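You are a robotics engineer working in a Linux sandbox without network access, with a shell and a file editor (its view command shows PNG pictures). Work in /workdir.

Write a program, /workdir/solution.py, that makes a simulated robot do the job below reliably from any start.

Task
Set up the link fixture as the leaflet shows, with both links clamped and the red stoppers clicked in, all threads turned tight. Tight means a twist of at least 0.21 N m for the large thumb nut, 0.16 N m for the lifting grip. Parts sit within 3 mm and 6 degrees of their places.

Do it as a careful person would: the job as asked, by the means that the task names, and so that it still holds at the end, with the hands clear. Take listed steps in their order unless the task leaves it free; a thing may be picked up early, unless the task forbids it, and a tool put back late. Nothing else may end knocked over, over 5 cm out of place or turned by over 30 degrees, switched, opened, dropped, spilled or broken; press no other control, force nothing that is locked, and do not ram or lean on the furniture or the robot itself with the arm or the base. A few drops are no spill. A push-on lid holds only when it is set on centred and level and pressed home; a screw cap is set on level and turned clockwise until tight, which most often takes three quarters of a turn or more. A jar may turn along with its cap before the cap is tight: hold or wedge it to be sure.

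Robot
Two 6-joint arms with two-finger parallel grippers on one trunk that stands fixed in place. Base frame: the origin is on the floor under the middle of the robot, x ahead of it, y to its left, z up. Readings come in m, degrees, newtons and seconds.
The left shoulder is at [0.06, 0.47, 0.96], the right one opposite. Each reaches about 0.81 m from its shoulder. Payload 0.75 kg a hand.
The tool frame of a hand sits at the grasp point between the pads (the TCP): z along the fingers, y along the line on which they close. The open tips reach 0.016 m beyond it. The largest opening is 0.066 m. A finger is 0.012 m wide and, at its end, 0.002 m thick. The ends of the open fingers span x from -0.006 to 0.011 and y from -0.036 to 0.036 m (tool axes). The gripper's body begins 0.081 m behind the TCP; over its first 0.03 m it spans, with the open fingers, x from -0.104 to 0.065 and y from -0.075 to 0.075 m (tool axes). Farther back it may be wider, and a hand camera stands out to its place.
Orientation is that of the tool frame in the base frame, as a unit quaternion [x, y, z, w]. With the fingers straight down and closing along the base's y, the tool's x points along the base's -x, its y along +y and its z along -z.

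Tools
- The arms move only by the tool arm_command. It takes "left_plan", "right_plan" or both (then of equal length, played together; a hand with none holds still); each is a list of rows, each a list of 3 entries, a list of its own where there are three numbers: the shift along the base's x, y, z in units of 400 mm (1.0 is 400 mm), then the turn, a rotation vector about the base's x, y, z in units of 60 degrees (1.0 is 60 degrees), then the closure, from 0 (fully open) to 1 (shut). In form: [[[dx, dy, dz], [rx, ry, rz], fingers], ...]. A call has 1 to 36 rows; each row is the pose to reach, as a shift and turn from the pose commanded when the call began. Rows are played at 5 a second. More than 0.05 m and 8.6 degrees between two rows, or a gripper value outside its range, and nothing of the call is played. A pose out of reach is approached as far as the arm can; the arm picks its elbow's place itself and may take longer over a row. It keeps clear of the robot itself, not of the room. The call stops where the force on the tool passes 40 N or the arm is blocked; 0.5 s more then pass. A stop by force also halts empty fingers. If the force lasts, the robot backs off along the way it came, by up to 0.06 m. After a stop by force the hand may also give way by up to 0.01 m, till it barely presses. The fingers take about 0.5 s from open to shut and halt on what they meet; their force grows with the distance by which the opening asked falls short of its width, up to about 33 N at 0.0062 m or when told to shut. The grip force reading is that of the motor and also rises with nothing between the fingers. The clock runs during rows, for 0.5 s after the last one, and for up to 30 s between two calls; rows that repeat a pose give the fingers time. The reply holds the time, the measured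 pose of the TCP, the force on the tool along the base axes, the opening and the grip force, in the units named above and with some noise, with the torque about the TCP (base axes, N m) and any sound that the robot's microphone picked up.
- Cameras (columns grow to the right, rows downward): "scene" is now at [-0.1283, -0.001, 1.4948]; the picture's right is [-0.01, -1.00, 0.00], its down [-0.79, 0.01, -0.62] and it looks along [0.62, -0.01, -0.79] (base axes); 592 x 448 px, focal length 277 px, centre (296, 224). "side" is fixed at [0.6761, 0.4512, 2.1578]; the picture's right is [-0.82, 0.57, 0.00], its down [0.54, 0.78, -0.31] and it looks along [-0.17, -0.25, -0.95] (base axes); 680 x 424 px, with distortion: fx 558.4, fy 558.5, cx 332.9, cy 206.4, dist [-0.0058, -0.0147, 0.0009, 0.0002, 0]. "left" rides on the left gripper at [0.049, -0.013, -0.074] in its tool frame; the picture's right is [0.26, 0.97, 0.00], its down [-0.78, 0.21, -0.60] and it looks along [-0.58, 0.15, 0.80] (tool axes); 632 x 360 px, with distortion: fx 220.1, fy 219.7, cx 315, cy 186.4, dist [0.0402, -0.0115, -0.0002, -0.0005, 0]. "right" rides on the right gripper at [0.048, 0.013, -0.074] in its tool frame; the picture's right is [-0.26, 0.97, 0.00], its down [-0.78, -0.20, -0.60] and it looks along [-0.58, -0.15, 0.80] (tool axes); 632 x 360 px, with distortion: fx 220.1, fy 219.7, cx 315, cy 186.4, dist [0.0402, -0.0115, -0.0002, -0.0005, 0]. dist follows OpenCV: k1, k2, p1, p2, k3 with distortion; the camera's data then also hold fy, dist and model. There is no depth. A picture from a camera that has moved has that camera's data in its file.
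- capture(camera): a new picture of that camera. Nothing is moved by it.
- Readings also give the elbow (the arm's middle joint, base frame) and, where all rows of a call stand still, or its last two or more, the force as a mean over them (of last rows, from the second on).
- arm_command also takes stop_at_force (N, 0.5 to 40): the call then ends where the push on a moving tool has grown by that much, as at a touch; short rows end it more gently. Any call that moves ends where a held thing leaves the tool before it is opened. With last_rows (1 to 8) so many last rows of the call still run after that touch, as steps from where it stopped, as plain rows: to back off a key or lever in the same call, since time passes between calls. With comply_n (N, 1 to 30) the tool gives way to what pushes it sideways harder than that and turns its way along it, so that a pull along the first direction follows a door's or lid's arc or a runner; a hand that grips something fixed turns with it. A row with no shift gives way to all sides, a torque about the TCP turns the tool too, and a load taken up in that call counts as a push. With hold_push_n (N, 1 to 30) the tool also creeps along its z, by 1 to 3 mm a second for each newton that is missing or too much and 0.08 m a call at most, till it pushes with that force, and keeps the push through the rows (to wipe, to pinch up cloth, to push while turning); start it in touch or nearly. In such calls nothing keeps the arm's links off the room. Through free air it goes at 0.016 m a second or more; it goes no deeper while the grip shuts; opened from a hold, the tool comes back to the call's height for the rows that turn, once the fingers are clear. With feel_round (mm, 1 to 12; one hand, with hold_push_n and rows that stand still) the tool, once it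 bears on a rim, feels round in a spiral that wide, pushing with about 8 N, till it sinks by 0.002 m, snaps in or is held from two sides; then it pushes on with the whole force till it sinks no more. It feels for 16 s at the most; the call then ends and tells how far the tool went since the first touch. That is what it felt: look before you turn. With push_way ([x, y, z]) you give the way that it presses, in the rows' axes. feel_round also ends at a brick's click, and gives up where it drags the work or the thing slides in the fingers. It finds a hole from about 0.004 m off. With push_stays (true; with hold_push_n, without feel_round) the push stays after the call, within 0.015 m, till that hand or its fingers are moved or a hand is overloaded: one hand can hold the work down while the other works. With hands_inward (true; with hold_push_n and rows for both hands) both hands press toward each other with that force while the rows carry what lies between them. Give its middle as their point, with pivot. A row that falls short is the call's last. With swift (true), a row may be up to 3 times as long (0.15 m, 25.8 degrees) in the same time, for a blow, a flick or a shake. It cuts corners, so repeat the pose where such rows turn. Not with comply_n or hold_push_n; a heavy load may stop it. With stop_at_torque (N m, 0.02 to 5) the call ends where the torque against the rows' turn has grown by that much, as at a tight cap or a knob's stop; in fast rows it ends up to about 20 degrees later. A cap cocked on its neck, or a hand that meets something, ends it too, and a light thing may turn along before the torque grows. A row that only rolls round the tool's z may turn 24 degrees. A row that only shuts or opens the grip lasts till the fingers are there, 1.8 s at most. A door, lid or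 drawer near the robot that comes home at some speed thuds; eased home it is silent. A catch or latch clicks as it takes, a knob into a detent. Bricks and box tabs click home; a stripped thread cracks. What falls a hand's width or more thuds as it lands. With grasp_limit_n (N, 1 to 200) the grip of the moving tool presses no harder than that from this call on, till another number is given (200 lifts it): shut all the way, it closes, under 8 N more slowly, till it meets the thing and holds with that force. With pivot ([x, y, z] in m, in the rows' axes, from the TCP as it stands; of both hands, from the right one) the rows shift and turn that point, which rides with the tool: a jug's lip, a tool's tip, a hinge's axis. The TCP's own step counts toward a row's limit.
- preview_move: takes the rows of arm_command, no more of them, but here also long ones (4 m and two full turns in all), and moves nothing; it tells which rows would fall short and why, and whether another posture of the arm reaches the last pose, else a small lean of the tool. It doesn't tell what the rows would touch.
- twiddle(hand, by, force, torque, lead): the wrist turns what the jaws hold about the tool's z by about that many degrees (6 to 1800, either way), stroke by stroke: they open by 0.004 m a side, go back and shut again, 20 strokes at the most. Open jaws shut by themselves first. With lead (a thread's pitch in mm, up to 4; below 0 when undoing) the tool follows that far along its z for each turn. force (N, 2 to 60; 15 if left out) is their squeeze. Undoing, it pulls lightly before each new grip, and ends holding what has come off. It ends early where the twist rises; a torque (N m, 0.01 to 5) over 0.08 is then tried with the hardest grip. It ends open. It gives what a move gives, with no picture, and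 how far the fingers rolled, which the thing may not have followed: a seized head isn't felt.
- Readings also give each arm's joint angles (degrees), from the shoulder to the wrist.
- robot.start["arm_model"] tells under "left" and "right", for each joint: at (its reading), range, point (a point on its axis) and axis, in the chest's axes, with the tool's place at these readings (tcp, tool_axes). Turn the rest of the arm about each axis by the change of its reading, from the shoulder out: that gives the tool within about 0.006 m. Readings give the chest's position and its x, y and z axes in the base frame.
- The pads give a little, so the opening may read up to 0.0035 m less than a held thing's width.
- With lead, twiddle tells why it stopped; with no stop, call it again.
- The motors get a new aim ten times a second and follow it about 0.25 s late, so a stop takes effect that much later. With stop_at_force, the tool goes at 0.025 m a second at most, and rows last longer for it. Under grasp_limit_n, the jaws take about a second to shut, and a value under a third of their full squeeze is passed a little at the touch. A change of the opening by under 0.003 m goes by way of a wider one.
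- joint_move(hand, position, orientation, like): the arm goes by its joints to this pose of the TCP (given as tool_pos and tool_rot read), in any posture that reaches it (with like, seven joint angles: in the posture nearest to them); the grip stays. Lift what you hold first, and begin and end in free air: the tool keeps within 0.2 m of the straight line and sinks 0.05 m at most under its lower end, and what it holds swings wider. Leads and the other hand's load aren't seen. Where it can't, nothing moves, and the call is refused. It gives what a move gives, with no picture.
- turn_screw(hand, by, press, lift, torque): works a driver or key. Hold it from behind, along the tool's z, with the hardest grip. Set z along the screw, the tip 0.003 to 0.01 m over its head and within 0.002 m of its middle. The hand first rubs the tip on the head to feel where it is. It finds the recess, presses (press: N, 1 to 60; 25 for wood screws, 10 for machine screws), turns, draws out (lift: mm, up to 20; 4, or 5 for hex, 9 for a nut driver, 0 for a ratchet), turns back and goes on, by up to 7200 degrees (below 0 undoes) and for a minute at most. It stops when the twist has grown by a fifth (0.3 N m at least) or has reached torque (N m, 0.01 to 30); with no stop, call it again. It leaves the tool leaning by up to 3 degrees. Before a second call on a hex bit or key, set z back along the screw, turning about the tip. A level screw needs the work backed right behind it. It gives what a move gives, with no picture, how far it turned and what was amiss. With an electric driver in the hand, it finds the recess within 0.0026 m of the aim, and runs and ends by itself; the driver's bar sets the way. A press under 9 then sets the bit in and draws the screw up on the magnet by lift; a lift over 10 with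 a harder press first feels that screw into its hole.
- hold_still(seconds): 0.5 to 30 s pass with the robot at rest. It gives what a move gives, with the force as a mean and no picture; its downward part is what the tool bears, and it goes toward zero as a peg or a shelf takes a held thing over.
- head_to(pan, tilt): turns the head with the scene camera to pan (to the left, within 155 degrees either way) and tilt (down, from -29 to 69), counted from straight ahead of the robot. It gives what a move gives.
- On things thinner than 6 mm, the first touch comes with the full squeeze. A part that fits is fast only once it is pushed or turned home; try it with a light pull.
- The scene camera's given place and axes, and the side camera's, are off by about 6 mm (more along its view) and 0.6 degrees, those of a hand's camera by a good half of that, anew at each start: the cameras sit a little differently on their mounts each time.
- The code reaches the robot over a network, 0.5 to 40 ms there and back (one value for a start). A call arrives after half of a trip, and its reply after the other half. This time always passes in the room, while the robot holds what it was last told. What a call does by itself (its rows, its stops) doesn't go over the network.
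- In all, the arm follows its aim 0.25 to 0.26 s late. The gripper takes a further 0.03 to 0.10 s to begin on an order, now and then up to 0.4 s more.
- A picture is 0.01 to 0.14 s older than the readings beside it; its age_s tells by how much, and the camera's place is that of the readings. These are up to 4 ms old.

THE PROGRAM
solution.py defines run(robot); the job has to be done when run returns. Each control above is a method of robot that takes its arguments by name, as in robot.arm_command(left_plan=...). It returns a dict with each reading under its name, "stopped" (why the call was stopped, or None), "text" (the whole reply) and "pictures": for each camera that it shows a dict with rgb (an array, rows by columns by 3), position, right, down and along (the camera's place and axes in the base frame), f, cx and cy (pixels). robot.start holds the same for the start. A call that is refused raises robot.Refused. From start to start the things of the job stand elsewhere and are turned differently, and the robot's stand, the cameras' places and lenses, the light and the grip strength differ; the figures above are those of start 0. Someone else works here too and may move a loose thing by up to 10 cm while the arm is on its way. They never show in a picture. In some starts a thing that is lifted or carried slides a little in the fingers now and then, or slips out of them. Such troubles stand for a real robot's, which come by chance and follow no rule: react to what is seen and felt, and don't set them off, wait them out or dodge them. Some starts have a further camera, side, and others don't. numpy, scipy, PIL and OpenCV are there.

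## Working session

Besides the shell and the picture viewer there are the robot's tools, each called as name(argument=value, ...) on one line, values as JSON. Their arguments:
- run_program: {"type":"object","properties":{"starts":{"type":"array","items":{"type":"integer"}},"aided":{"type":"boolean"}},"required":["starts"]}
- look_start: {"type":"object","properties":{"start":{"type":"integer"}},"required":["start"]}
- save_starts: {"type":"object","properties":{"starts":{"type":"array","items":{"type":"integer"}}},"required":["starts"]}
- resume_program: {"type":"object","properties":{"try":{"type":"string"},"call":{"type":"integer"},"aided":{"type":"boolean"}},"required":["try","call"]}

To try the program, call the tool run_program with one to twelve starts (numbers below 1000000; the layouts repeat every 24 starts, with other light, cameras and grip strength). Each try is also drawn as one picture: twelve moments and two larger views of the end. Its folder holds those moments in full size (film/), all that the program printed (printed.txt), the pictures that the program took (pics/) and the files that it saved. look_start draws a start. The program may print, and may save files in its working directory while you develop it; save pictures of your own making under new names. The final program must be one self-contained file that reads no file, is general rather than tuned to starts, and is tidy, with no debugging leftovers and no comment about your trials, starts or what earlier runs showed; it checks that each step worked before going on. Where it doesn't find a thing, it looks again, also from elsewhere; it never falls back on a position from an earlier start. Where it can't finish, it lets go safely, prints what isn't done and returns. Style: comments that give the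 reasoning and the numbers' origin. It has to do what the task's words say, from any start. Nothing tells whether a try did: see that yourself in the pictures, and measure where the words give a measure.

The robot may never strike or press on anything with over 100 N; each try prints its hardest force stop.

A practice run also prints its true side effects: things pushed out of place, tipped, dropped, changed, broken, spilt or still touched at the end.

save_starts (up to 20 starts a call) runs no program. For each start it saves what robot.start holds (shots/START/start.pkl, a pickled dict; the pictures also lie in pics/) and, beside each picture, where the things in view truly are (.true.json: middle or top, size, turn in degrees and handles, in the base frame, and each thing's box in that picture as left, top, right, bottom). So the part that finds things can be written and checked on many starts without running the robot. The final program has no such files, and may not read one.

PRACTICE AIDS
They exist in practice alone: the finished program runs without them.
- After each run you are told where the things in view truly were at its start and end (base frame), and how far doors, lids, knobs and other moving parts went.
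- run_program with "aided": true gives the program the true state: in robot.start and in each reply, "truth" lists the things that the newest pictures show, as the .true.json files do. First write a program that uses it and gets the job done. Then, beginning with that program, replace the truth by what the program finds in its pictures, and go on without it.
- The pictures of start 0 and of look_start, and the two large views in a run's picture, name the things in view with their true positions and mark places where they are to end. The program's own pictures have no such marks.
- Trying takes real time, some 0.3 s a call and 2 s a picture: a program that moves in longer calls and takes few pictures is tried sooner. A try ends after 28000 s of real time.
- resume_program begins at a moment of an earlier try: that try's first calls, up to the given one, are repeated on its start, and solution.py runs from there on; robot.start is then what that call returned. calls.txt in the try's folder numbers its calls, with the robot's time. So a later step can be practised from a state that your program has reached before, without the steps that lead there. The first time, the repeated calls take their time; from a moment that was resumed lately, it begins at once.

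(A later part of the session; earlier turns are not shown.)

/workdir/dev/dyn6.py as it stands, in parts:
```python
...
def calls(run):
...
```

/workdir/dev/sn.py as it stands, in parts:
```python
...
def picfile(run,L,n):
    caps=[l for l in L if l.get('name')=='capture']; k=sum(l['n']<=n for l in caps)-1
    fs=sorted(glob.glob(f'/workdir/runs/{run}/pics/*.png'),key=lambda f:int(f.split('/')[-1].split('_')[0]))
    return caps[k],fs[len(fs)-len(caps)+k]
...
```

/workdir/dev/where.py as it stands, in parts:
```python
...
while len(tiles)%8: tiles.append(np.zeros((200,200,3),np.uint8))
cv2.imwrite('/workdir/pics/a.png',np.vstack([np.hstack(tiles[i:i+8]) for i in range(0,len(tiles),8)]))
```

run_program(starts=[144,148,149,150,152,153,156,158])

```text
start 144: the program ran to its end; ended at 1666 s after 900 calls; force stops 0; side effects: none; picture: runs/034_start144/film.png
truly, at the start (base frame, m): locating pin middle [0.348, 0.277, 0.758], turned -37.0 degrees; locating pin middle [0.631, 0.438, 0.758], turned -116.0 degrees; locating pin middle [0.441, 0.415, 0.758], turned 56.0 degrees; locating pin middle [0.437, 0.166, 0.758], turned 56.0 degrees; heel post middle [0.464, 0.362, 0.766], turned 22.0 degrees; heel post middle [0.388, 0.092, 0.766], turned 90.0 degrees; datum ball pin middle [0.352, 0.038, 0.765], turned -39.0 degrees; setting block middle [0.442, -0.359, 0.752], turned 158.0 degrees; milled link middle [0.532, 0.508, 0.748], turned -14.0 degrees; fixture strap middle [0.361, -0.052, 0.746], turned 23.0 degrees; thick washer middle [0.389, -0.19, 0.758], turned -89.0 degrees; milled link middle [0.73, 0.36, 0.748], turned -77.0 degrees; fixture strap middle [0.597, -0.308, 0.746], turned 161.0 degrees; thick washer middle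 [0.39, -0.246, 0.758], turned -89.0 degrees; chip stopper middle [0.706, 0.166, 0.749], turned 132.0 degrees; chip stopper middle [0.442, -0.054, 0.749], turned -9.0 degrees
truly, at the end (base frame, m): locating pin middle [0.505, 0.099, 0.767], turned -51.0 degrees; locating pin middle [0.504, -0.005, 0.767], turned -151.0 degrees; locating pin middle [0.504, -0.059, 0.767], turned 56.0 degrees; locating pin middle [0.505, 0.045, 0.767], turned 58.0 degrees; heel post middle [0.586, 0.071, 0.775], turned 67.0 degrees; heel post middle [0.585, -0.033, 0.775], turned 33.0 degrees; datum ball pin middle [0.604, -0.103, 0.774], turned -73.0 degrees; setting block middle [0.607, 0.137, 0.775], turned -91.0 degrees; milled link middle [0.504, -0.033, 0.783], turned -91.0 degrees; fixture strap middle [0.545, -0.033, 0.797], turned -90.0 degrees; milled link middle [0.505, 0.072, 0.783], turned -91.0 degrees; fixture strap middle [0.547, 0.072, 0.797], turned -90.0 degrees; thick washer middle [0.548, 0.071, 0.805], turned -148.0 degrees; chip stopper middle [0.491, 0.147, 0.766], turned 95.0 degrees; chip stopper middle [0.488, -0.107, 0.766], turned -20.0 degrees; large thumb nut middle [0.548, 0.071, 0.816], turned 116.0 degrees
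The fixture is set up.

start 148: the program ran to its end; ended at 1596 s after 836 calls; force stops 0; side effects: none; picture: runs/034_start148/film.png
truly, at the start (base frame, m): locating pin middle [0.354, 0.353, 0.758], turned 132.0 degrees; locating pin middle [0.347, 0.122, 0.758], turned 90.0 degrees; locating pin middle [0.622, 0.037, 0.758], turned -5.0 degrees; locating pin middle [0.36, 0.399, 0.758], turned -90.0 degrees; heel post middle [0.303, 0.168, 0.766], turned 3.0 degrees; heel post middle [0.352, 0.186, 0.766], turned -30.0 degrees; datum ball pin middle [0.624, 0.159, 0.765], turned -20.0 degrees; setting block middle [0.316, -0.228, 0.752], turned -121.0 degrees; milled link middle [0.384, 0.297, 0.748], turned 165.0 degrees; fixture strap middle [0.531, -0.252, 0.746], turned 49.0 degrees; thick washer middle [0.445, -0.207, 0.758], turned -90.0 degrees; milled link middle [0.5, 0.467, 0.748], turned 50.0 degrees; fixture strap middle [0.721, -0.284, 0.746], turned -169.0 degrees; thick washer middle [0.445, -0.263, 0.758], turned -90.0 degrees; chip stopper middle [0.626, 0.33, 0.749], turned -94.0 degrees; chip stopper middle [0.657, 0.395, 0.749], turned -63.0 degrees
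truly, at the end (base frame, m): locating pin middle [0.455, -0.059, 0.767], turned 168.0 degrees; locating pin middle [0.455, -0.005, 0.767], turned 93.0 degrees; locating pin middle [0.457, 0.099, 0.767], turned -34.0 degrees; locating pin middle [0.456, 0.044, 0.767], turned -122.0 degrees; heel post middle [0.536, -0.033, 0.775], turned -48.0 degrees; heel post middle [0.537, 0.07, 0.775], turned 19.0 degrees; datum ball pin middle [0.555, -0.104, 0.774], turned -82.0 degrees; setting block middle [0.558, 0.136, 0.775], turned -91.0 degrees; milled link middle [0.457, 0.072, 0.783], turned 90.0 degrees; fixture strap middle [0.498, -0.034, 0.797], turned -91.0 degrees; thick washer middle [0.498, -0.033, 0.805], turned -83.0 degrees; milled link middle [0.455, -0.032, 0.783], turned -90.0 degrees; fixture strap middle [0.499, 0.071, 0.797], turned -91.0 degrees; thick washer middle [0.499, 0.071, 0.805], turned -28.0 degrees; chip stopper middle [0.442, 0.146, 0.766], turned -124.0 degrees; chip stopper middle [0.439, -0.108, 0.766], turned -122.0 degrees
The fixture is set up.

start 149: the program ran to its end; ended at 1579 s after 884 calls; force stops 0; side effects: none; picture: runs/034_start149/film.png
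truly, at the start (base frame, m): locating pin middle [0.464, 0.408, 0.758], turned 62.0 degrees; locating pin middle [0.428, 0.211, 0.758], turned -8.0 degrees; locating pin middle [0.438, 0.078, 0.758], turned 91.0 degrees; locating pin middle [0.639, 0.195, 0.758], turned 114.0 degrees; heel post middle [0.462, 0.341, 0.766], turned 128.0 degrees; heel post middle [0.493, 0.503, 0.766], turned 47.0 degrees; datum ball pin middle [0.429, 0.117, 0.765], turned -179.0 degrees; setting block middle [0.502, -0.339, 0.752], turned -59.0 degrees; milled link middle [0.37, -0.032, 0.748], turned 11.0 degrees; fixture strap middle [0.557, -0.451, 0.746], turned 103.0 degrees; thick washer middle [0.533, -0.205, 0.758], turned -85.0 degrees; milled link middle [0.374, 0.209, 0.748], turned -107.0 degrees; fixture strap middle [0.393, -0.28, 0.746], turned -132.0 degrees; thick washer middle [0.537, -0.261, 0.758], turned -85.0 degrees; chip stopper middle [0.49, 0.204, 0.749], turned 107.0 degrees; chip stopper middle [0.432, 0.16, 0.749], turned -142.0 degrees
truly, at the end (base frame, m): locating pin middle [0.505, 0.099, 0.767], turned 42.0 degrees; locating pin middle [0.503, -0.059, 0.767], turned 9.0 degrees; locating pin middle [0.505, 0.045, 0.767], turned 91.0 degrees; locating pin middle [0.504, -0.005, 0.767], turned 101.0 degrees; heel post middle [0.585, -0.033, 0.775], turned 20.0 degrees; heel post middle [0.586, 0.071, 0.775], turned 70.0 degrees; datum ball pin middle [0.604, -0.103, 0.774], turned 166.0 degrees; setting block middle [0.606, 0.137, 0.775], turned 89.0 degrees; milled link middle [0.504, -0.033, 0.783], turned 89.0 degrees; fixture strap middle [0.547, 0.071, 0.797], turned -90.0 degrees; thick washer middle [0.547, -0.032, 0.805], turned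 -63.0 degrees; milled link middle [0.505, 0.071, 0.783], turned -90.0 degrees; fixture strap middle [0.545, -0.033, 0.797], turned -91.0 degrees; thick washer middle [0.548, 0.071, 0.805], turned -116.0 degrees; chip stopper middle [0.488, -0.107, 0.766], turned 149.0 degrees; chip stopper middle [0.491, 0.147, 0.766], turned -143.0 degrees
The fixture is set up.

start 150: the program ran to its end; ended at 1699 s after 916 calls; force stops 0; side effects: none; picture: runs/034_start150/film.png
truly, at the start (base frame, m): locating pin middle [0.358, 0.368, 0.758], turned 81.0 degrees; locating pin middle [0.689, 0.437, 0.758], turned -108.0 degrees; locating pin middle [0.437, 0.334, 0.758], turned -66.0 degrees; locating pin middle [0.555, 0.204, 0.749], turned 9.0 degrees; heel post middle [0.351, 0.089, 0.766], turned -35.0 degrees; heel post middle [0.402, 0.035, 0.766], turned -35.0 degrees; datum ball pin middle [0.674, 0.1, 0.765], turned 44.0 degrees; setting block middle [0.431, -0.278, 0.752], turned 26.0 degrees; milled link middle [0.41, 0.228, 0.748], turned 76.0 degrees; fixture strap middle [0.397, -0.191, 0.746], turned -80.0 degrees; thick washer middle [0.493, -0.201, 0.758], turned -91.0 degrees; milled link middle [0.424, 0.436, 0.748], turned 1.0 degrees; fixture strap middle [0.579, -0.29, 0.746], turned -131.0 degrees; thick washer middle [0.492, -0.257, 0.758], turned -91.0 degrees; chip stopper middle [0.39, 0.307, 0.749], turned 119.0 degrees; chip stopper middle [0.616, 0.205, 0.749], turned 58.0 degrees
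truly, at the end (base frame, m): locating pin middle [0.508, -0.058, 0.767], turned -31.0 degrees; locating pin middle [0.506, -0.004, 0.767], turned -151.0 degrees; locating pin middle [0.505, 0.046, 0.767], turned -82.0 degrees; locating pin middle [0.504, 0.1, 0.767], turned -144.0 degrees; heel post middle [0.588, -0.029, 0.775], turned -85.0 degrees; heel post middle [0.585, 0.075, 0.775], turned -2.0 degrees; datum ball pin middle [0.609, -0.098, 0.774], turned 85.0 degrees; setting block middle [0.604, 0.141, 0.775], turned 91.0 degrees; milled link middle [0.505, 0.073, 0.783], turned 92.0 degrees; fixture strap middle [0.547, 0.074, 0.797], turned -88.0 degrees; thick washer middle [0.55, -0.03, 0.805], turned -91.0 degrees; milled link middle [0.507, -0.031, 0.783], turned -89.0 degrees; fixture strap middle [0.548, -0.03, 0.797], turned -88.0 degrees; thick washer middle [0.547, 0.073, 0.805], turned -129.0 degrees; chip stopper middle [0.487, 0.148, 0.766], turned 107.0 degrees; chip stopper middle [0.494, -0.106, 0.766], turned 11.0 degrees
The fixture is set up.

start 152: the program ran to its end; ended at 1492 s after 805 calls; force stops 0; side effects: none; picture: runs/034_start152/film.png
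truly, at the start (base frame, m): locating pin middle [0.618, 0.419, 0.758], turned -60.0 degrees; locating pin middle [0.684, 0.417, 0.758], turned 8.0 degrees; locating pin middle [0.449, 0.396, 0.758], turned 55.0 degrees; locating pin middle [0.68, 0.163, 0.758], turned -27.0 degrees; heel post middle [0.712, 0.23, 0.766], turned 8.0 degrees; heel post middle [0.466, 0.443, 0.766], turned -151.0 degrees; datum ball pin middle [0.394, 0.437, 0.765], turned -34.0 degrees; setting block middle [0.384, -0.072, 0.752], turned 95.0 degrees; milled link middle [0.4, 0.337, 0.748], turned -15.0 degrees; fixture strap middle [0.374, 0.212, 0.746], turned -166.0 degrees; thick washer middle [0.457, 0.016, 0.758], turned -103.0 degrees; milled link middle [0.376, 0.546, 0.748], turned 65.0 degrees; fixture strap middle [0.608, -0.112, 0.746], turned -46.0 degrees; thick washer middle [0.444, -0.038, 0.758], turned -103.0 degrees; chip stopper middle [0.412, 0.271, 0.749], turned 50.0 degrees; chip stopper middle [0.546, 0.625, 0.749], turned -53.0 degrees
truly, at the end (base frame, m): locating pin middle [0.506, 0.142, 0.767], turned -100.0 degrees; locating pin middle [0.505, 0.196, 0.767], turned -22.0 degrees; locating pin middle [0.505, 0.246, 0.767], turned 44.0 degrees; locating pin middle [0.505, 0.3, 0.767], turned -42.0 degrees; heel post middle [0.586, 0.273, 0.775], turned 6.0 degrees; heel post middle [0.586, 0.17, 0.775], turned -149.0 degrees; datum ball pin middle [0.606, 0.099, 0.774], turned -103.0 degrees; setting block middle [0.606, 0.339, 0.775], turned 90.0 degrees; milled link middle [0.506, 0.169, 0.783], turned -90.0 degrees; fixture strap middle [0.547, 0.169, 0.797], turned -90.0 degrees; thick washer middle [0.548, 0.169, 0.805], turned -90.0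 degrees; milled link middle [0.506, 0.273, 0.783], turned -90.0 degrees; fixture strap middle [0.548, 0.274, 0.797], turned -90.0 degrees; thick washer middle [0.548, 0.273, 0.805], turned -68.0 degrees; chip stopper middle [0.49, 0.348, 0.766], turned 160.0 degrees; chip stopper middle [0.49, 0.094, 0.766], turned -116.0 degrees
The fixture is set up.

start 153: the program ran to its end; ended at 1813 s after 981 calls; force stops 0; side effects: none; picture: runs/034_start153/film.png
truly, at the start (base frame, m): locating pin middle [0.7, 0.301, 0.758], turned -3.0 degrees; locating pin middle [0.4, 0.102, 0.758], turned 80.0 degrees; locating pin middle [0.429, 0.258, 0.758], turned -17.0 degrees; locating pin middle [0.549, 0.475, 0.758], turned -159.0 degrees; heel post middle [0.625, 0.202, 0.766], turned -4.0 degrees; heel post middle [0.43, 0.178, 0.766], turned -42.0 degrees; datum ball pin middle [0.491, 0.425, 0.765], turned -90.0 degrees; setting block middle [0.569, -0.402, 0.752], turned 180.0 degrees; milled link middle [0.362, 0.376, 0.748], turned 96.0 degrees; fixture strap middle [0.611, -0.205, 0.746], turned 50.0 degrees; thick washer middle [0.391, -0.093, 0.758], turned -64.0 degrees; milled link middle [0.441, 0.35, 0.748], turned 61.0 degrees; fixture strap middle [0.626, -0.32, 0.746], turned 115.0 degrees; thick washer middle [0.415, -0.143, 0.758], turned -64.0 degrees; chip stopper middle [0.71, 0.386, 0.749], turned 34.0 degrees; chip stopper middle [0.658, -0.054, 0.749], turned 38.0 degrees
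truly, at the end (base frame, m): locating pin middle [0.503, -0.058, 0.767], turned -39.0 degrees; locating pin middle [0.504, 0.046, 0.767], turned -27.0 degrees; locating pin middle [0.504, 0.099, 0.767], turned 150.0 degrees; heel post middle [0.585, 0.072, 0.775], turned 14.0 degrees; heel post middle [0.584, -0.031, 0.775], turned -103.0 degrees; datum ball pin middle [0.604, -0.102, 0.774], turned -162.0 degrees; setting block middle [0.605, 0.138, 0.775], turned -90.0 degrees; milled link middle [0.503, 0.072, 0.783], turned 90.0 degrees; fixture strap middle [0.545, 0.073, 0.797], turned -90.0 degrees; thick washer middle [0.546, -0.031, 0.805], turned -63.0 degrees; milled link middle [0.503, -0.03, 0.783], turned -90.0 degrees; fixture strap middle [0.545, -0.031, 0.797], turned -90.0 degrees; thick washer middle [0.547, 0.073, 0.805], turned -21.0 degrees; chip stopper middle [0.488, -0.106, 0.766], turned -7.0 degrees; chip stopper middle [0.489, 0.148, 0.766], turned 88.0 degrees; large thumb nut middle [0.547, 0.073, 0.816], turned 150.0 degrees
The fixture is set up.

start 156: the program ran to its end; ended at 1740 s after 941 calls; force stops 0; side effects: none; picture: runs/034_start156/film.png
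truly, at the start (base frame, m): locating pin middle [0.73, 0.338, 0.758], turned 45.0 degrees; locating pin middle [0.472, 0.385, 0.758], turned 165.0 degrees; locating pin middle [0.602, 0.513, 0.758], turned 115.0 degrees; locating pin middle [0.402, 0.429, 0.758], turned 58.0 degrees; heel post middle [0.516, 0.479, 0.75], turned 178.0 degrees; heel post middle [0.678, 0.236, 0.766], turned 33.0 degrees; datum ball pin middle [0.703, 0.388, 0.765], turned -20.0 degrees; setting block middle [0.401, -0.247, 0.752], turned -144.0 degrees; milled link middle [0.394, 0.1, 0.748], turned -121.0 degrees; fixture strap middle [0.658, -0.162, 0.746], turned 92.0 degrees; thick washer middle [0.493, -0.161, 0.758], turned -75.0 degrees; milled link middle [0.405, 0.209, 0.748], turned -28.0 degrees; fixture strap middle [0.74, -0.277, 0.746], turned 42.0 degrees; thick washer middle [0.507, -0.215, 0.758], turned -75.0 degrees; chip stopper middle [0.679, 0.447, 0.749], turned 75.0 degrees; chip stopper middle [0.403, 0.283, 0.749], turned 8.0 degrees
truly, at the end (base frame, m): locating pin middle [0.505, 0.15, 0.767], turned 6.0 degrees; locating pin middle [0.506, 0.046, 0.767], turned 147.0 degrees; locating pin middle [0.505, 0.096, 0.767], turned 66.0 degrees; locating pin middle [0.506, -0.008, 0.767], turned 52.0 degrees; heel post middle [0.586, 0.123, 0.775], turned 68.0 degrees; heel post middle [0.586, 0.019, 0.775], turned 52.0 degrees; datum ball pin middle [0.607, -0.051, 0.774], turned -75.0 degrees; setting block middle [0.606, 0.189, 0.775], turned -90.0 degrees; milled link middle [0.506, 0.019, 0.783], turned -91.0 degrees; fixture strap middle [0.547, 0.019, 0.797], turned -89.0 degrees; thick washer middle [0.549, 0.019, 0.805], turned -24.0 degrees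; milled link middle [0.505, 0.122, 0.783], turned -89.0 degrees; fixture strap middle [0.548, 0.123, 0.797], turned -90.0 degrees; thick washer middle [0.548, 0.123, 0.805], turned -25.0 degrees; chip stopper middle [0.491, -0.056, 0.766], turned 27.0 degrees; chip stopper middle [0.489, 0.198, 0.766], turned 13.0 degrees
The fixture is set up.

start 158: the program ran to its end; ended at 1765 s after 942 calls; force stops 0; side effects: none; picture: runs/034_start158/film.png
truly, at the start (base frame, m): locating pin middle [0.47, 0.432, 0.758], turned 120.0 degrees; locating pin middle [0.687, 0.113, 0.758], turned 13.0 degrees; locating pin middle [0.46, 0.299, 0.758], turned -170.0 degrees; locating pin middle [0.681, 0.071, 0.758], turned 16.0 degrees; heel post middle [0.63, 0.204, 0.766], turned 100.0 degrees; heel post middle [0.416, -0.011, 0.766], turned 51.0 degrees; datum ball pin middle [0.691, 0.197, 0.765], turned 102.0 degrees; setting block middle [0.517, -0.343, 0.752], turned 73.0 degrees; milled link middle [0.394, 0.425, 0.748], turned -152.0 degrees; fixture strap middle [0.374, 0.047, 0.746], turned 94.0 degrees; thick washer middle [0.471, -0.181, 0.758], turned -77.0 degrees; milled link middle [0.411, 0.23, 0.748], turned -48.0 degrees; fixture strap middle [0.585, -0.25, 0.746], turned 20.0 degrees; thick washer middle [0.484, -0.235, 0.758], turned -77.0 degrees; chip stopper middle [0.394, 0.35, 0.749], turned -6.0 degrees; chip stopper middle [0.589, 0.21, 0.749], turned 1.0 degrees
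truly, at the end (base frame, m): locating pin middle [0.507, 0.045, 0.767], turned 78.0 degrees; locating pin middle [0.506, -0.06, 0.767], turned -18.0 degrees; locating pin middle [0.506, -0.006, 0.767], turned 146.0 degrees; locating pin middle [0.507, 0.099, 0.767], turned 75.0 degrees; heel post middle [0.588, 0.071, 0.775], turned 109.0 degrees; heel post middle [0.587, -0.033, 0.775], turned 30.0 degrees; datum ball pin middle [0.607, -0.103, 0.774], turned 55.0 degrees; setting block middle [0.608, 0.137, 0.775], turned 89.0 degrees; milled link middle [0.507, 0.072, 0.783], turned -90.0 degrees; fixture strap middle [0.547, -0.033, 0.797], turned -90.0 degrees; thick washer middle [0.549, -0.033, 0.805], turned -51.0 degrees; milled link middle [0.506, -0.033, 0.783], turned -90.0 degrees; fixture strap middle [0.549, 0.072, 0.797], turned -91.0 degrees; thick washer middle [0.55, 0.071, 0.805], turned 3.0 degrees; chip stopper middle [0.491, -0.107, 0.766], turned -62.0 degrees; chip stopper middle [0.492, 0.147, 0.766], turned 37.0 degrees
The fixture is set up.
```

```bash
cd /workdir && ls runs/034_start144/film && cmp solution.py runs/034_start144/solution.py && cmp solution.py runs/032_start130/solution.py && rm -f pics/a.png && python - <<'EOF'
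import glob,cv2,numpy as np
tiles=[]
for d in sorted(glob.glob('/workdir/runs/03[24]_*')):
    f=sorted(glob.glob(d+'/pics/*.png'),key=lambda f:int(f.split('/')[-1].split('_')[0]))[-1]
    im=cv2.rotate(cv2.imread(f),cv2.ROTATE_180); im=cv2.resize(im,(474,270))
    im=np.uint8(255*(im/255.)**0.7)
    cv2.putText(im,d[-3:]+' '+f.split('/')[-1],(4,16),0,0.55,(0,255,255),1); tiles.append(im)
cv2.imwrite('/workdir/pics/a.png',np.vstack([np.hstack(tiles[i:i+4]) for i in range(0,16,4)]))
for f in sorted(glob.glob('/workdir/runs/034_start144/film/*.png')): print(f,cv2.imread(f).shape)
EOF
```

```text
00_0s.png
01_46s.png
02_81s.png
03_171s.png
04_266s.png
05_375s.png
06_597s.png
07_782s.png
08_970s.png
09_1203s.png
10_1406s.png
11_1666s.png
/workdir/runs/034_start144/film/00_0s.png (400, 640, 3)
/workdir/runs/034_start144/film/01_46s.png (400, 640, 3)
/workdir/runs/034_start144/film/02_81s.png (400, 640, 3)
/workdir/runs/034_start144/film/03_171s.png (400, 640, 3)
/workdir/runs/034_start144/film/04_266s.png (400, 640, 3)
/workdir/runs/034_start144/film/05_375s.png (400, 640, 3)
/workdir/runs/034_start144/film/06_597s.png (400, 640, 3)
/workdir/runs/034_start144/film/07_782s.png (400, 640, 3)
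/workdir/runs/034_start144/film/08_970s.png (400, 640, 3)
/workdir/runs/034_start144/film/09_1203s.png (400, 640, 3)
/workdir/runs/034_start144/film/10_1406s.png (400, 640, 3)
/workdir/runs/034_start144/film/11_1666s.png (400, 640, 3)
```

View /workdir/pics/a.png

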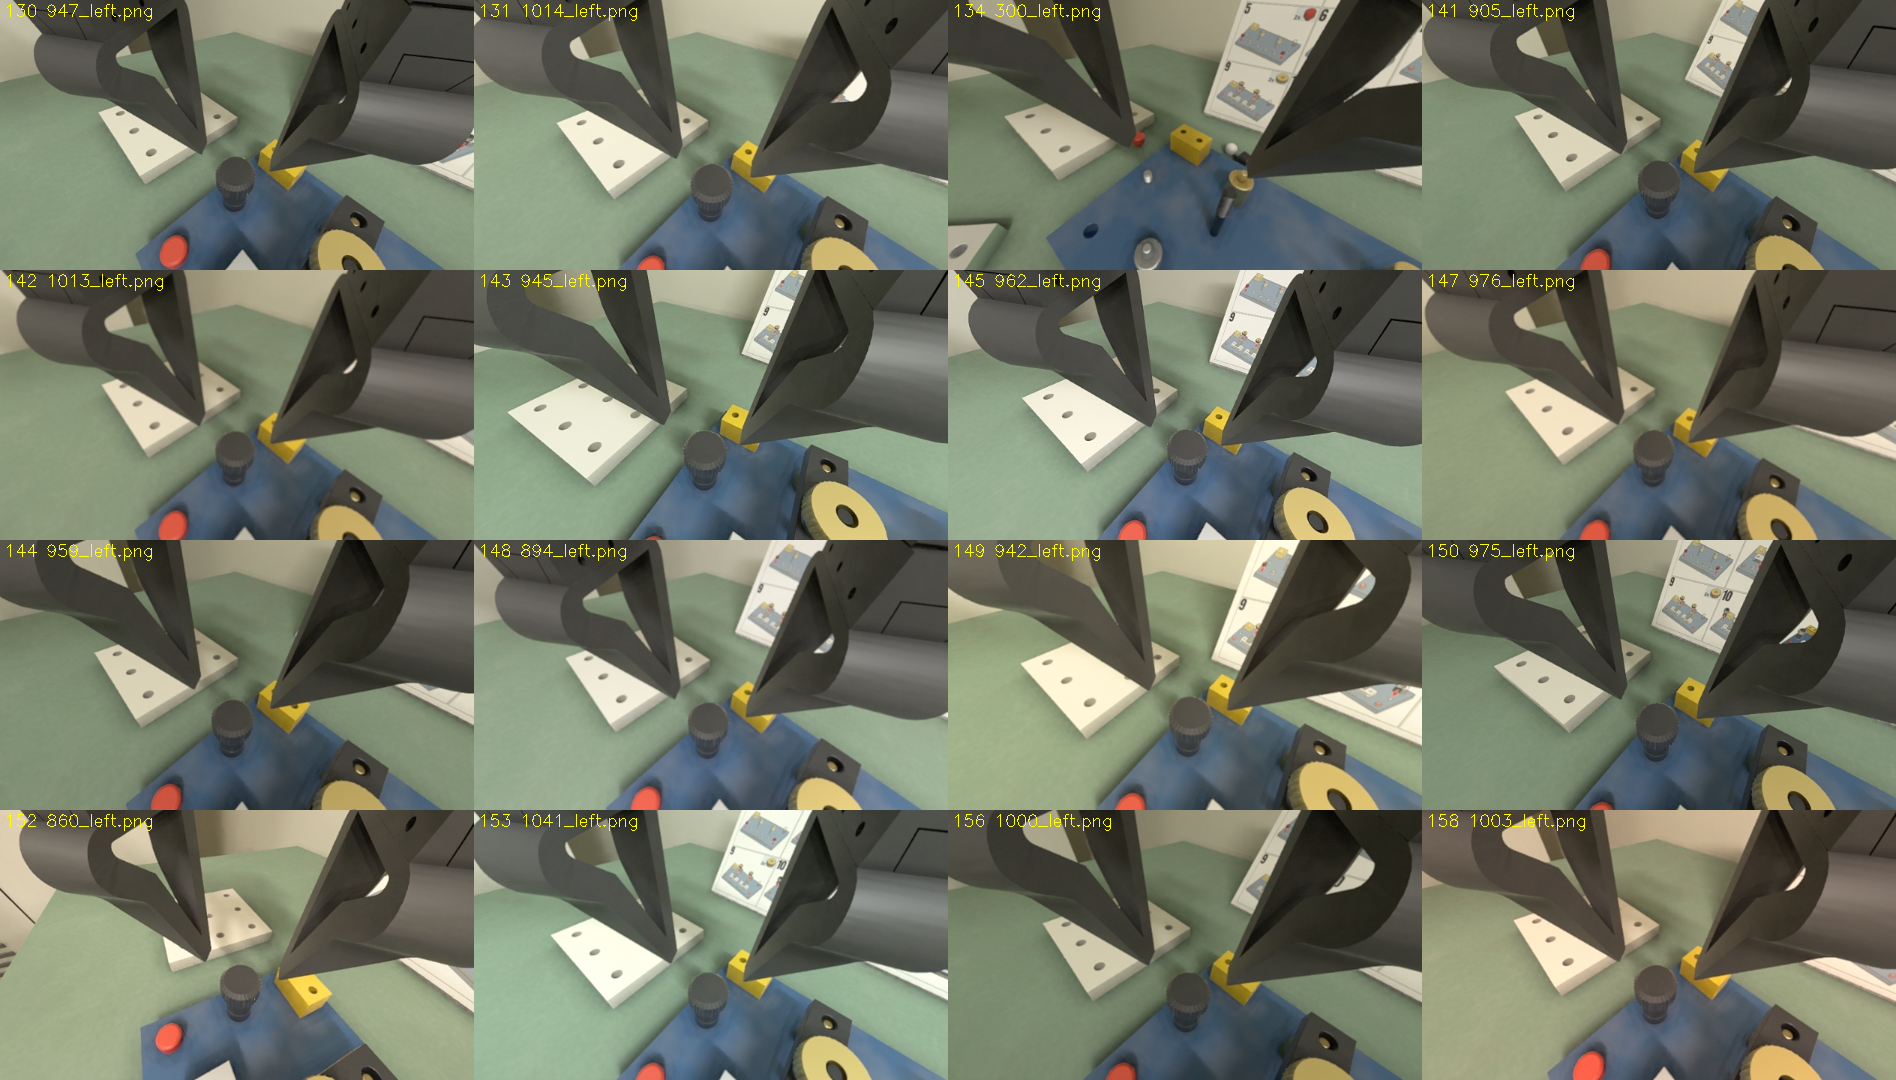

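View /workdir/runs/034_start158/film.png

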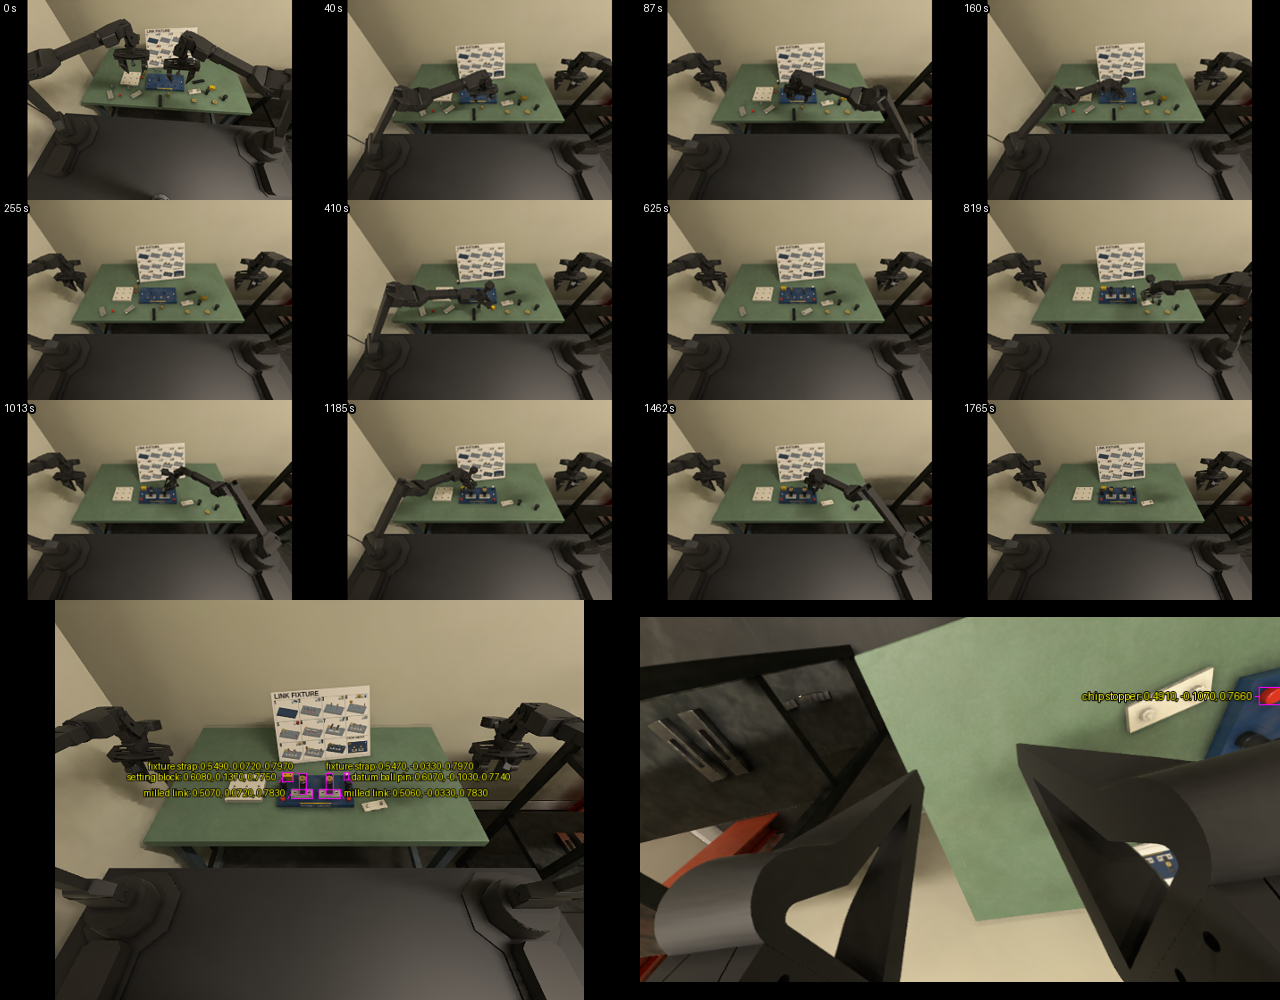

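```bash
cd /workdir && rm -f pics/a.png pics/b.png && python - <<'EOF'
import glob,cv2,numpy as np,re
tiles=[];rec=[]
for d in sorted(glob.glob('/workdir/runs/03[24]_*')):
    im=cv2.imread(sorted(glob.glob(d+'/film/*.png'))[-1])
    t=cv2.resize(im[140:250,150:490],(680,220),interpolation=cv2.INTER_CUBIC); t=np.uint8(255*(t/255.)**0.7)
    cv2.putText(t,d[-3:],(4,16),0,0.55,(0,255,255),1); tiles.append(t)
    L=[l.split() for l in open(d+'/calls.txt')]
    s=''.join({'arm_command':'a','capture':'c','joint_move':'j','head_to':'h'}.get(l[3],'?') for l in L)
    pics=[f for f in sorted(glob.glob(d+'/pics/*.png'),key=lambda f:int(f.split('/')[-1].split('_')[0])) if not f.split('/')[-1].startswith('000')]
    hits=[m.start() for m in re.finditer('ja{1,2}ca{1,2}ca{1,2}c',s) if m.start()>75]
    print(d[-3:],len(pics),s.count('c'),[(h+1,L[h][1],s[h-10:h]) for h in hits])
    for h in hits:
        k=s[:h].count('c'); row=[]
        for f in (pics[k-1],pics[k+1]):
            u=cv2.resize(cv2.rotate(cv2.imread(f),cv2.ROTATE_180),(316,180)); u=np.uint8(255*(u/255.)**0.7)
            cv2.putText(u,d[-3:]+' '+f.split('/')[-1],(4,14),0,0.45,(0,255,255),1); row.append(u)
        rec.append(np.hstack(row))
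while len(tiles)%3: tiles.append(0*tiles[0])
cv2.imwrite('/workdir/pics/a.png',np.vstack([np.hstack(tiles[i:i+3]) for i in range(0,len(tiles),3)]))
while len(rec)%3: rec.append(0*rec[0])
cv2.imwrite('/workdir/pics/b.png',np.vstack([np.hstack(rec[i:i+3]) for i in range(0,len(rec),3)]))
EOF
```

```text
130 192 192 []
131 211 211 [(274, '461.6', 'aaaacacaca')]
134 87 87 [(250, '421.6', 'caacaacaaa')]
141 189 189 [(222, '381.8', 'aacacaacaa')]
142 221 221 [(188, '323.5', 'aaacaacaca'), (536, '880.9', 'aacaaaaaaa')]
143 190 190 []
145 198 198 [(389, '710.2', 'acacaacaaa')]
147 193 193 [(603, '1052.9', 'aaacaacaca')]
144 191 191 []
148 183 183 []
149 181 181 []
150 194 194 []
152 180 180 []
153 214 214 [(291, '485.7', 'aaacaacaca')]
156 201 201 []
158 209 209 [(205, '358.8', 'aaacaacaca')]
```

View /workdir/pics/a.png

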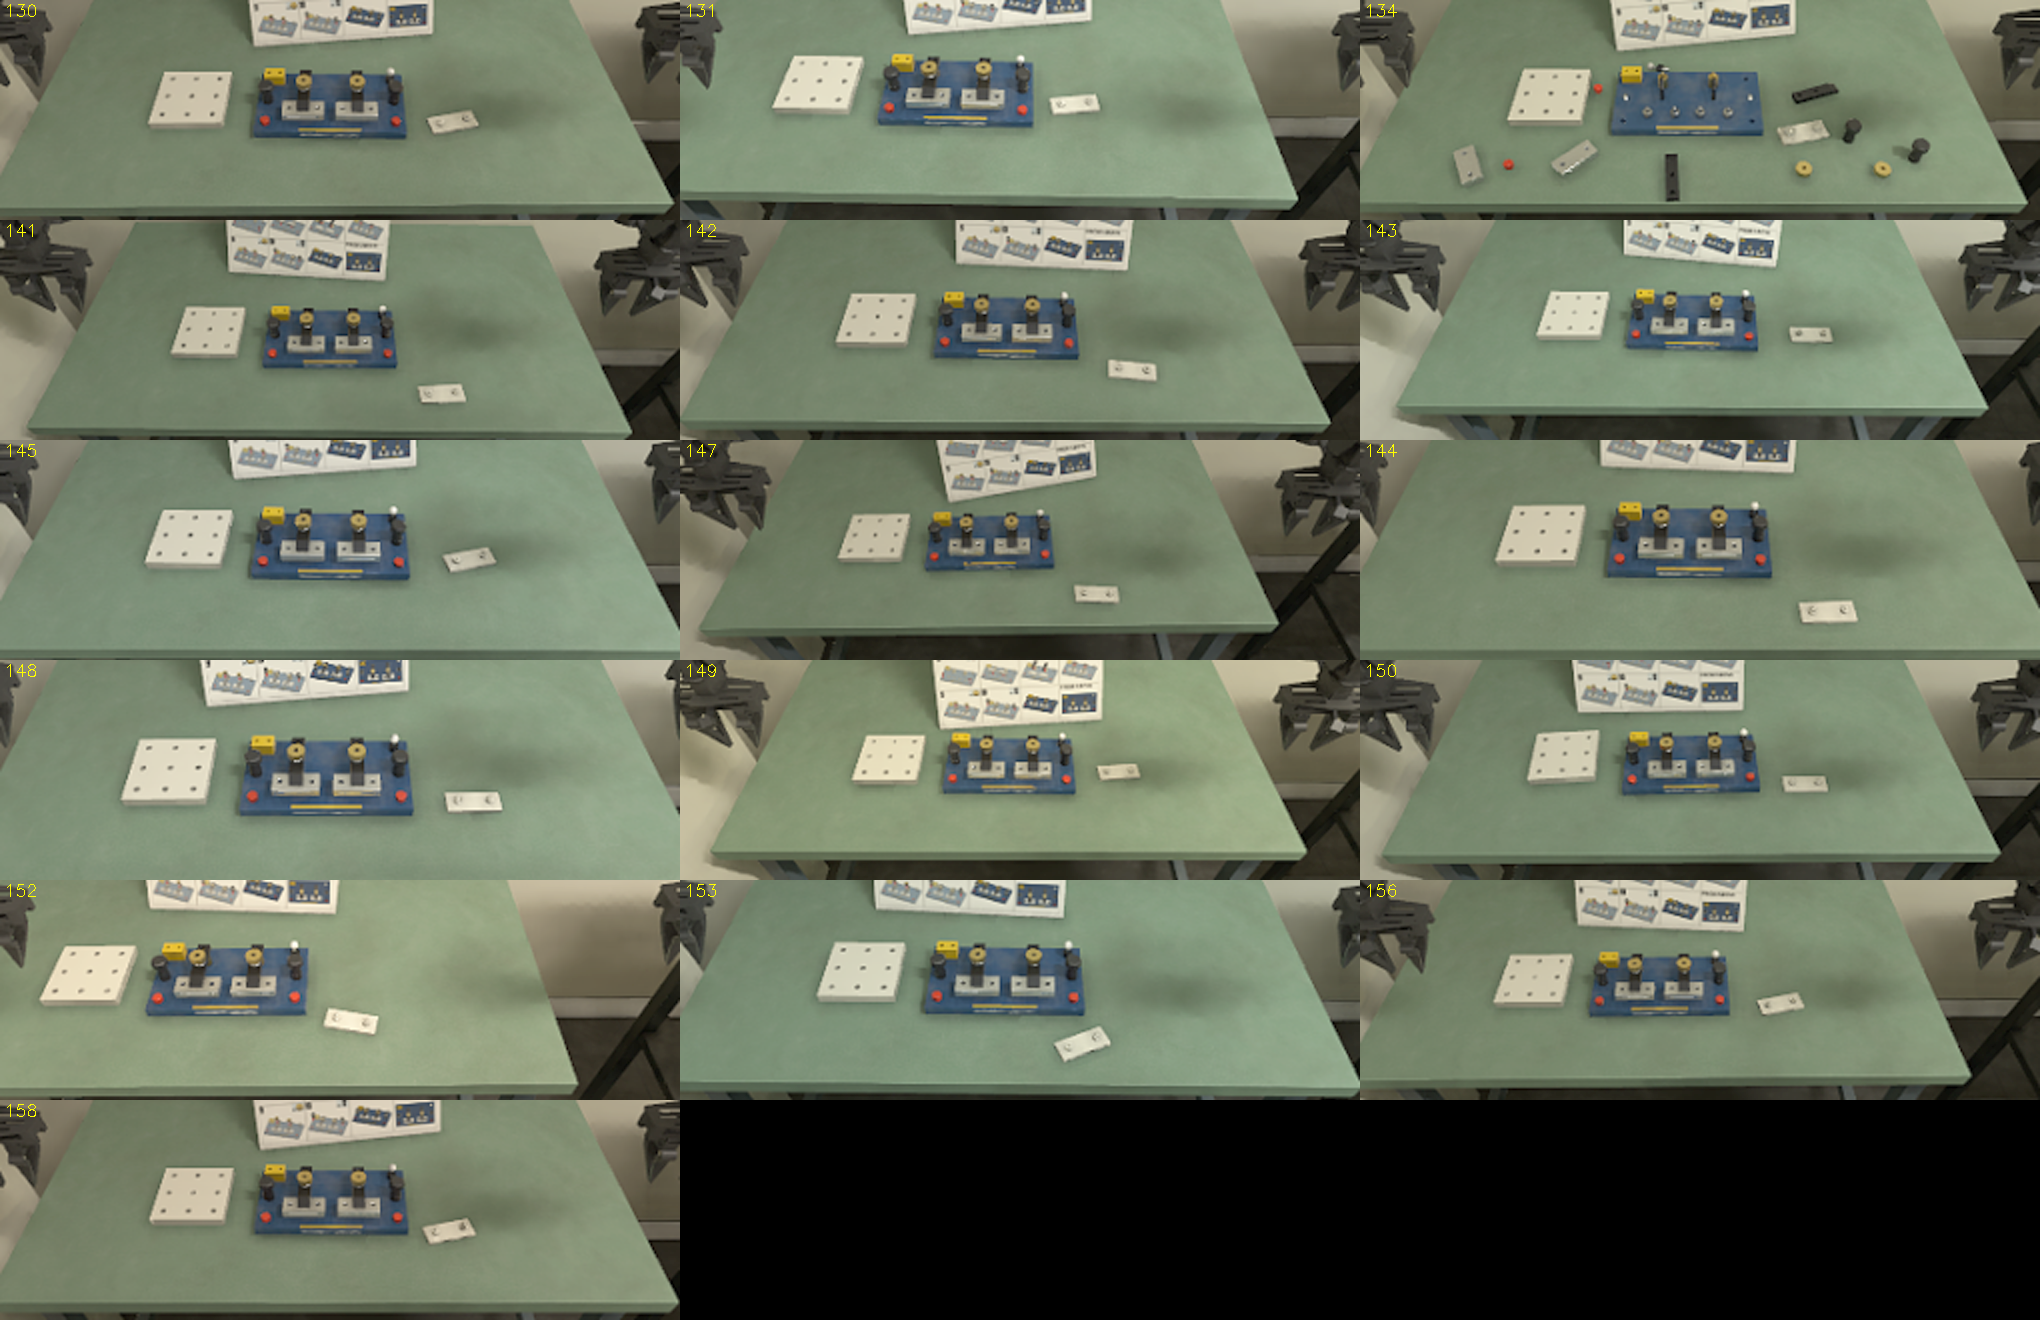

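View /workdir/pics/b.png

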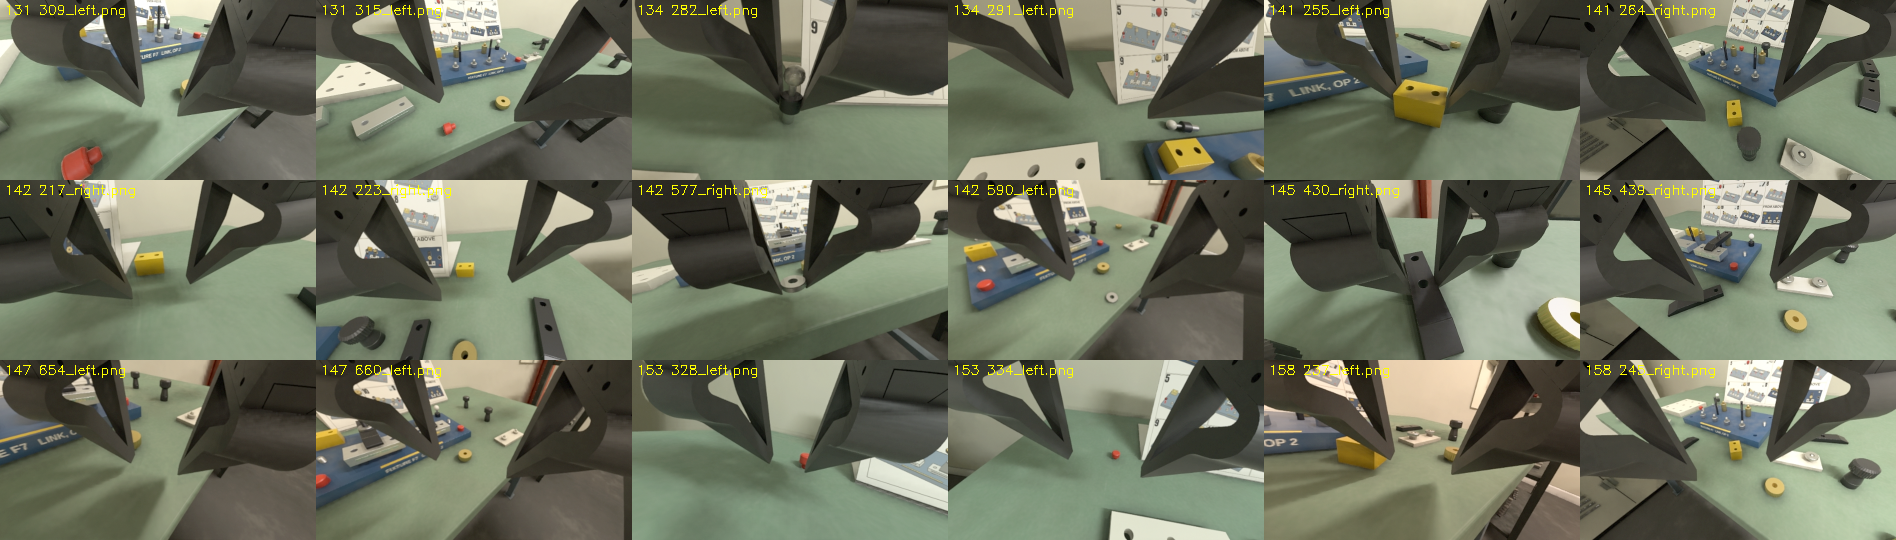

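```bash
cd /workdir && rm -f pics/a.png && python - <<'EOF'
import glob,cv2,numpy as np
rows=[]
for d,n in (('032_start131',309),('032_start142',577)):
    P=sorted(glob.glob(f'/workdir/runs/{d}/pics/*.png'),key=lambda f:int(f.split('/')[-1].split('_')[0]))
    k=[int(f.split('/')[-1].split('_')[0]) for f in P].index(n); row=[]
    for f in P[k-2:k+2]:
        u=cv2.resize(cv2.rotate(cv2.imread(f),cv2.ROTATE_180),(474,270)); u=np.uint8(255*(u/255.)**0.7)
        cv2.putText(u,d[-3:]+' '+f.split('/')[-1],(4,14),0,0.45,(0,255,255),1); row.append(u)
    rows.append(np.hstack(row))
cv2.imwrite('/workdir/pics/a.png',np.vstack(rows))
EOF
sed -n 522,537p runs/032_start142/calls.txt | tr '\n' ';'; echo; head -32 solution.py; grep -n -i -E "open\(|pickle|DBG|truth|imwrite|trial|\bsay\(|snap\(|sleep|earlier|starts" solution.py; awk 'length>100' solution.py | wc -l; cmp solution.py runs/034_start158/solution.py && echo same
```

```text
522 859.9 s arm_command;523 861.6 s arm_command;524 861.6 s capture;525 863.6 s arm_command;526 864.7 s arm_command;527 869.9 s arm_command;528 869.9 s capture;529 872.1 s arm_command;530 873.5 s arm_command;531 874.8 s arm_command;532 875.5 s arm_command;533 876.7 s arm_command;534 878.4 s arm_command;535 880.1 s arm_command;536 880.9 s joint_move;537 885.8 s arm_command;
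"""Set up the link fixture as its leaflet shows.

The leaflet's order is: four locating pins, two heel posts, the setting block and the datum
ball pin, two red stoppers (clicked in), two links, two straps, two washers, two thumb nuts
and two lifting grips (both kinds turned tight).

The arms' readings are off by millimetres and degrees, far more than a pin's play in its
hole. So each arm first calibrates itself with its hand camera against the plate, and the
same pictures chart the table. Then, for each seat:
  - a grasp is planned from the chart, with a change of hands or a tow where reach needs it;
  - the part is looked at again just before the fingers close, since it may have been moved;
  - over the seat, one picture gives both the held part and the plate, so errors cancel;
  - the part is lowered, and its depth tells whether it went in;
  - a last look, a snap or the twist tells whether the step is done.
A step that goes wrong ends with a look round, and is planned anew from what that shows.
"""

from itertools import product, takewhile

import cv2
import numpy as np
from scipy.optimize import least_squares
from scipy.spatial import ConvexHull
from scipy.spatial.transform import Rotation

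# ----------------------------------------------------------------------------
# Geometry. Lengths are in mm and angles in degrees; a pose is a 4 x 4 matrix.
# ----------------------------------------------------------------------------

UP = np.array([0.0, 0.0, 1.0])


1152:    """The same, but as long as the match is poor, it starts anew from places round about."""
0
same
```

View /workdir/pics/a.png

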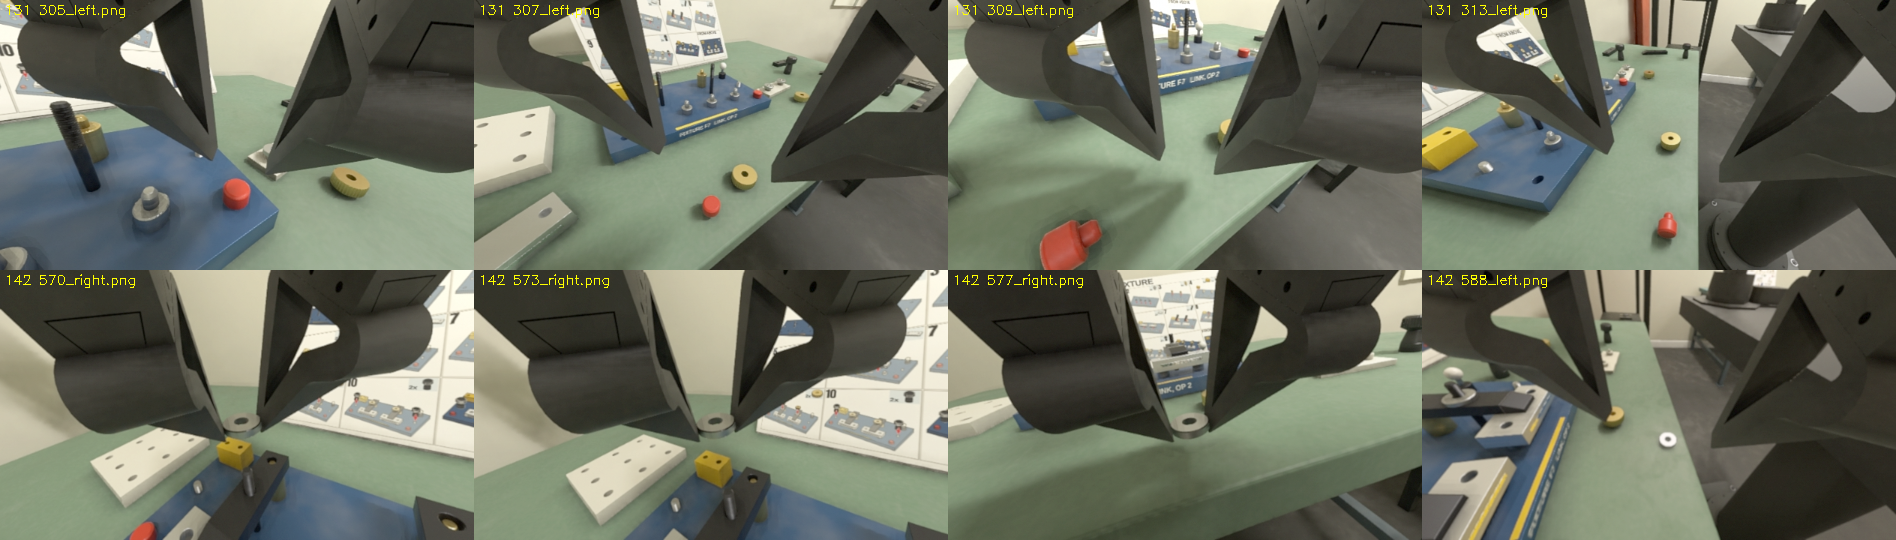

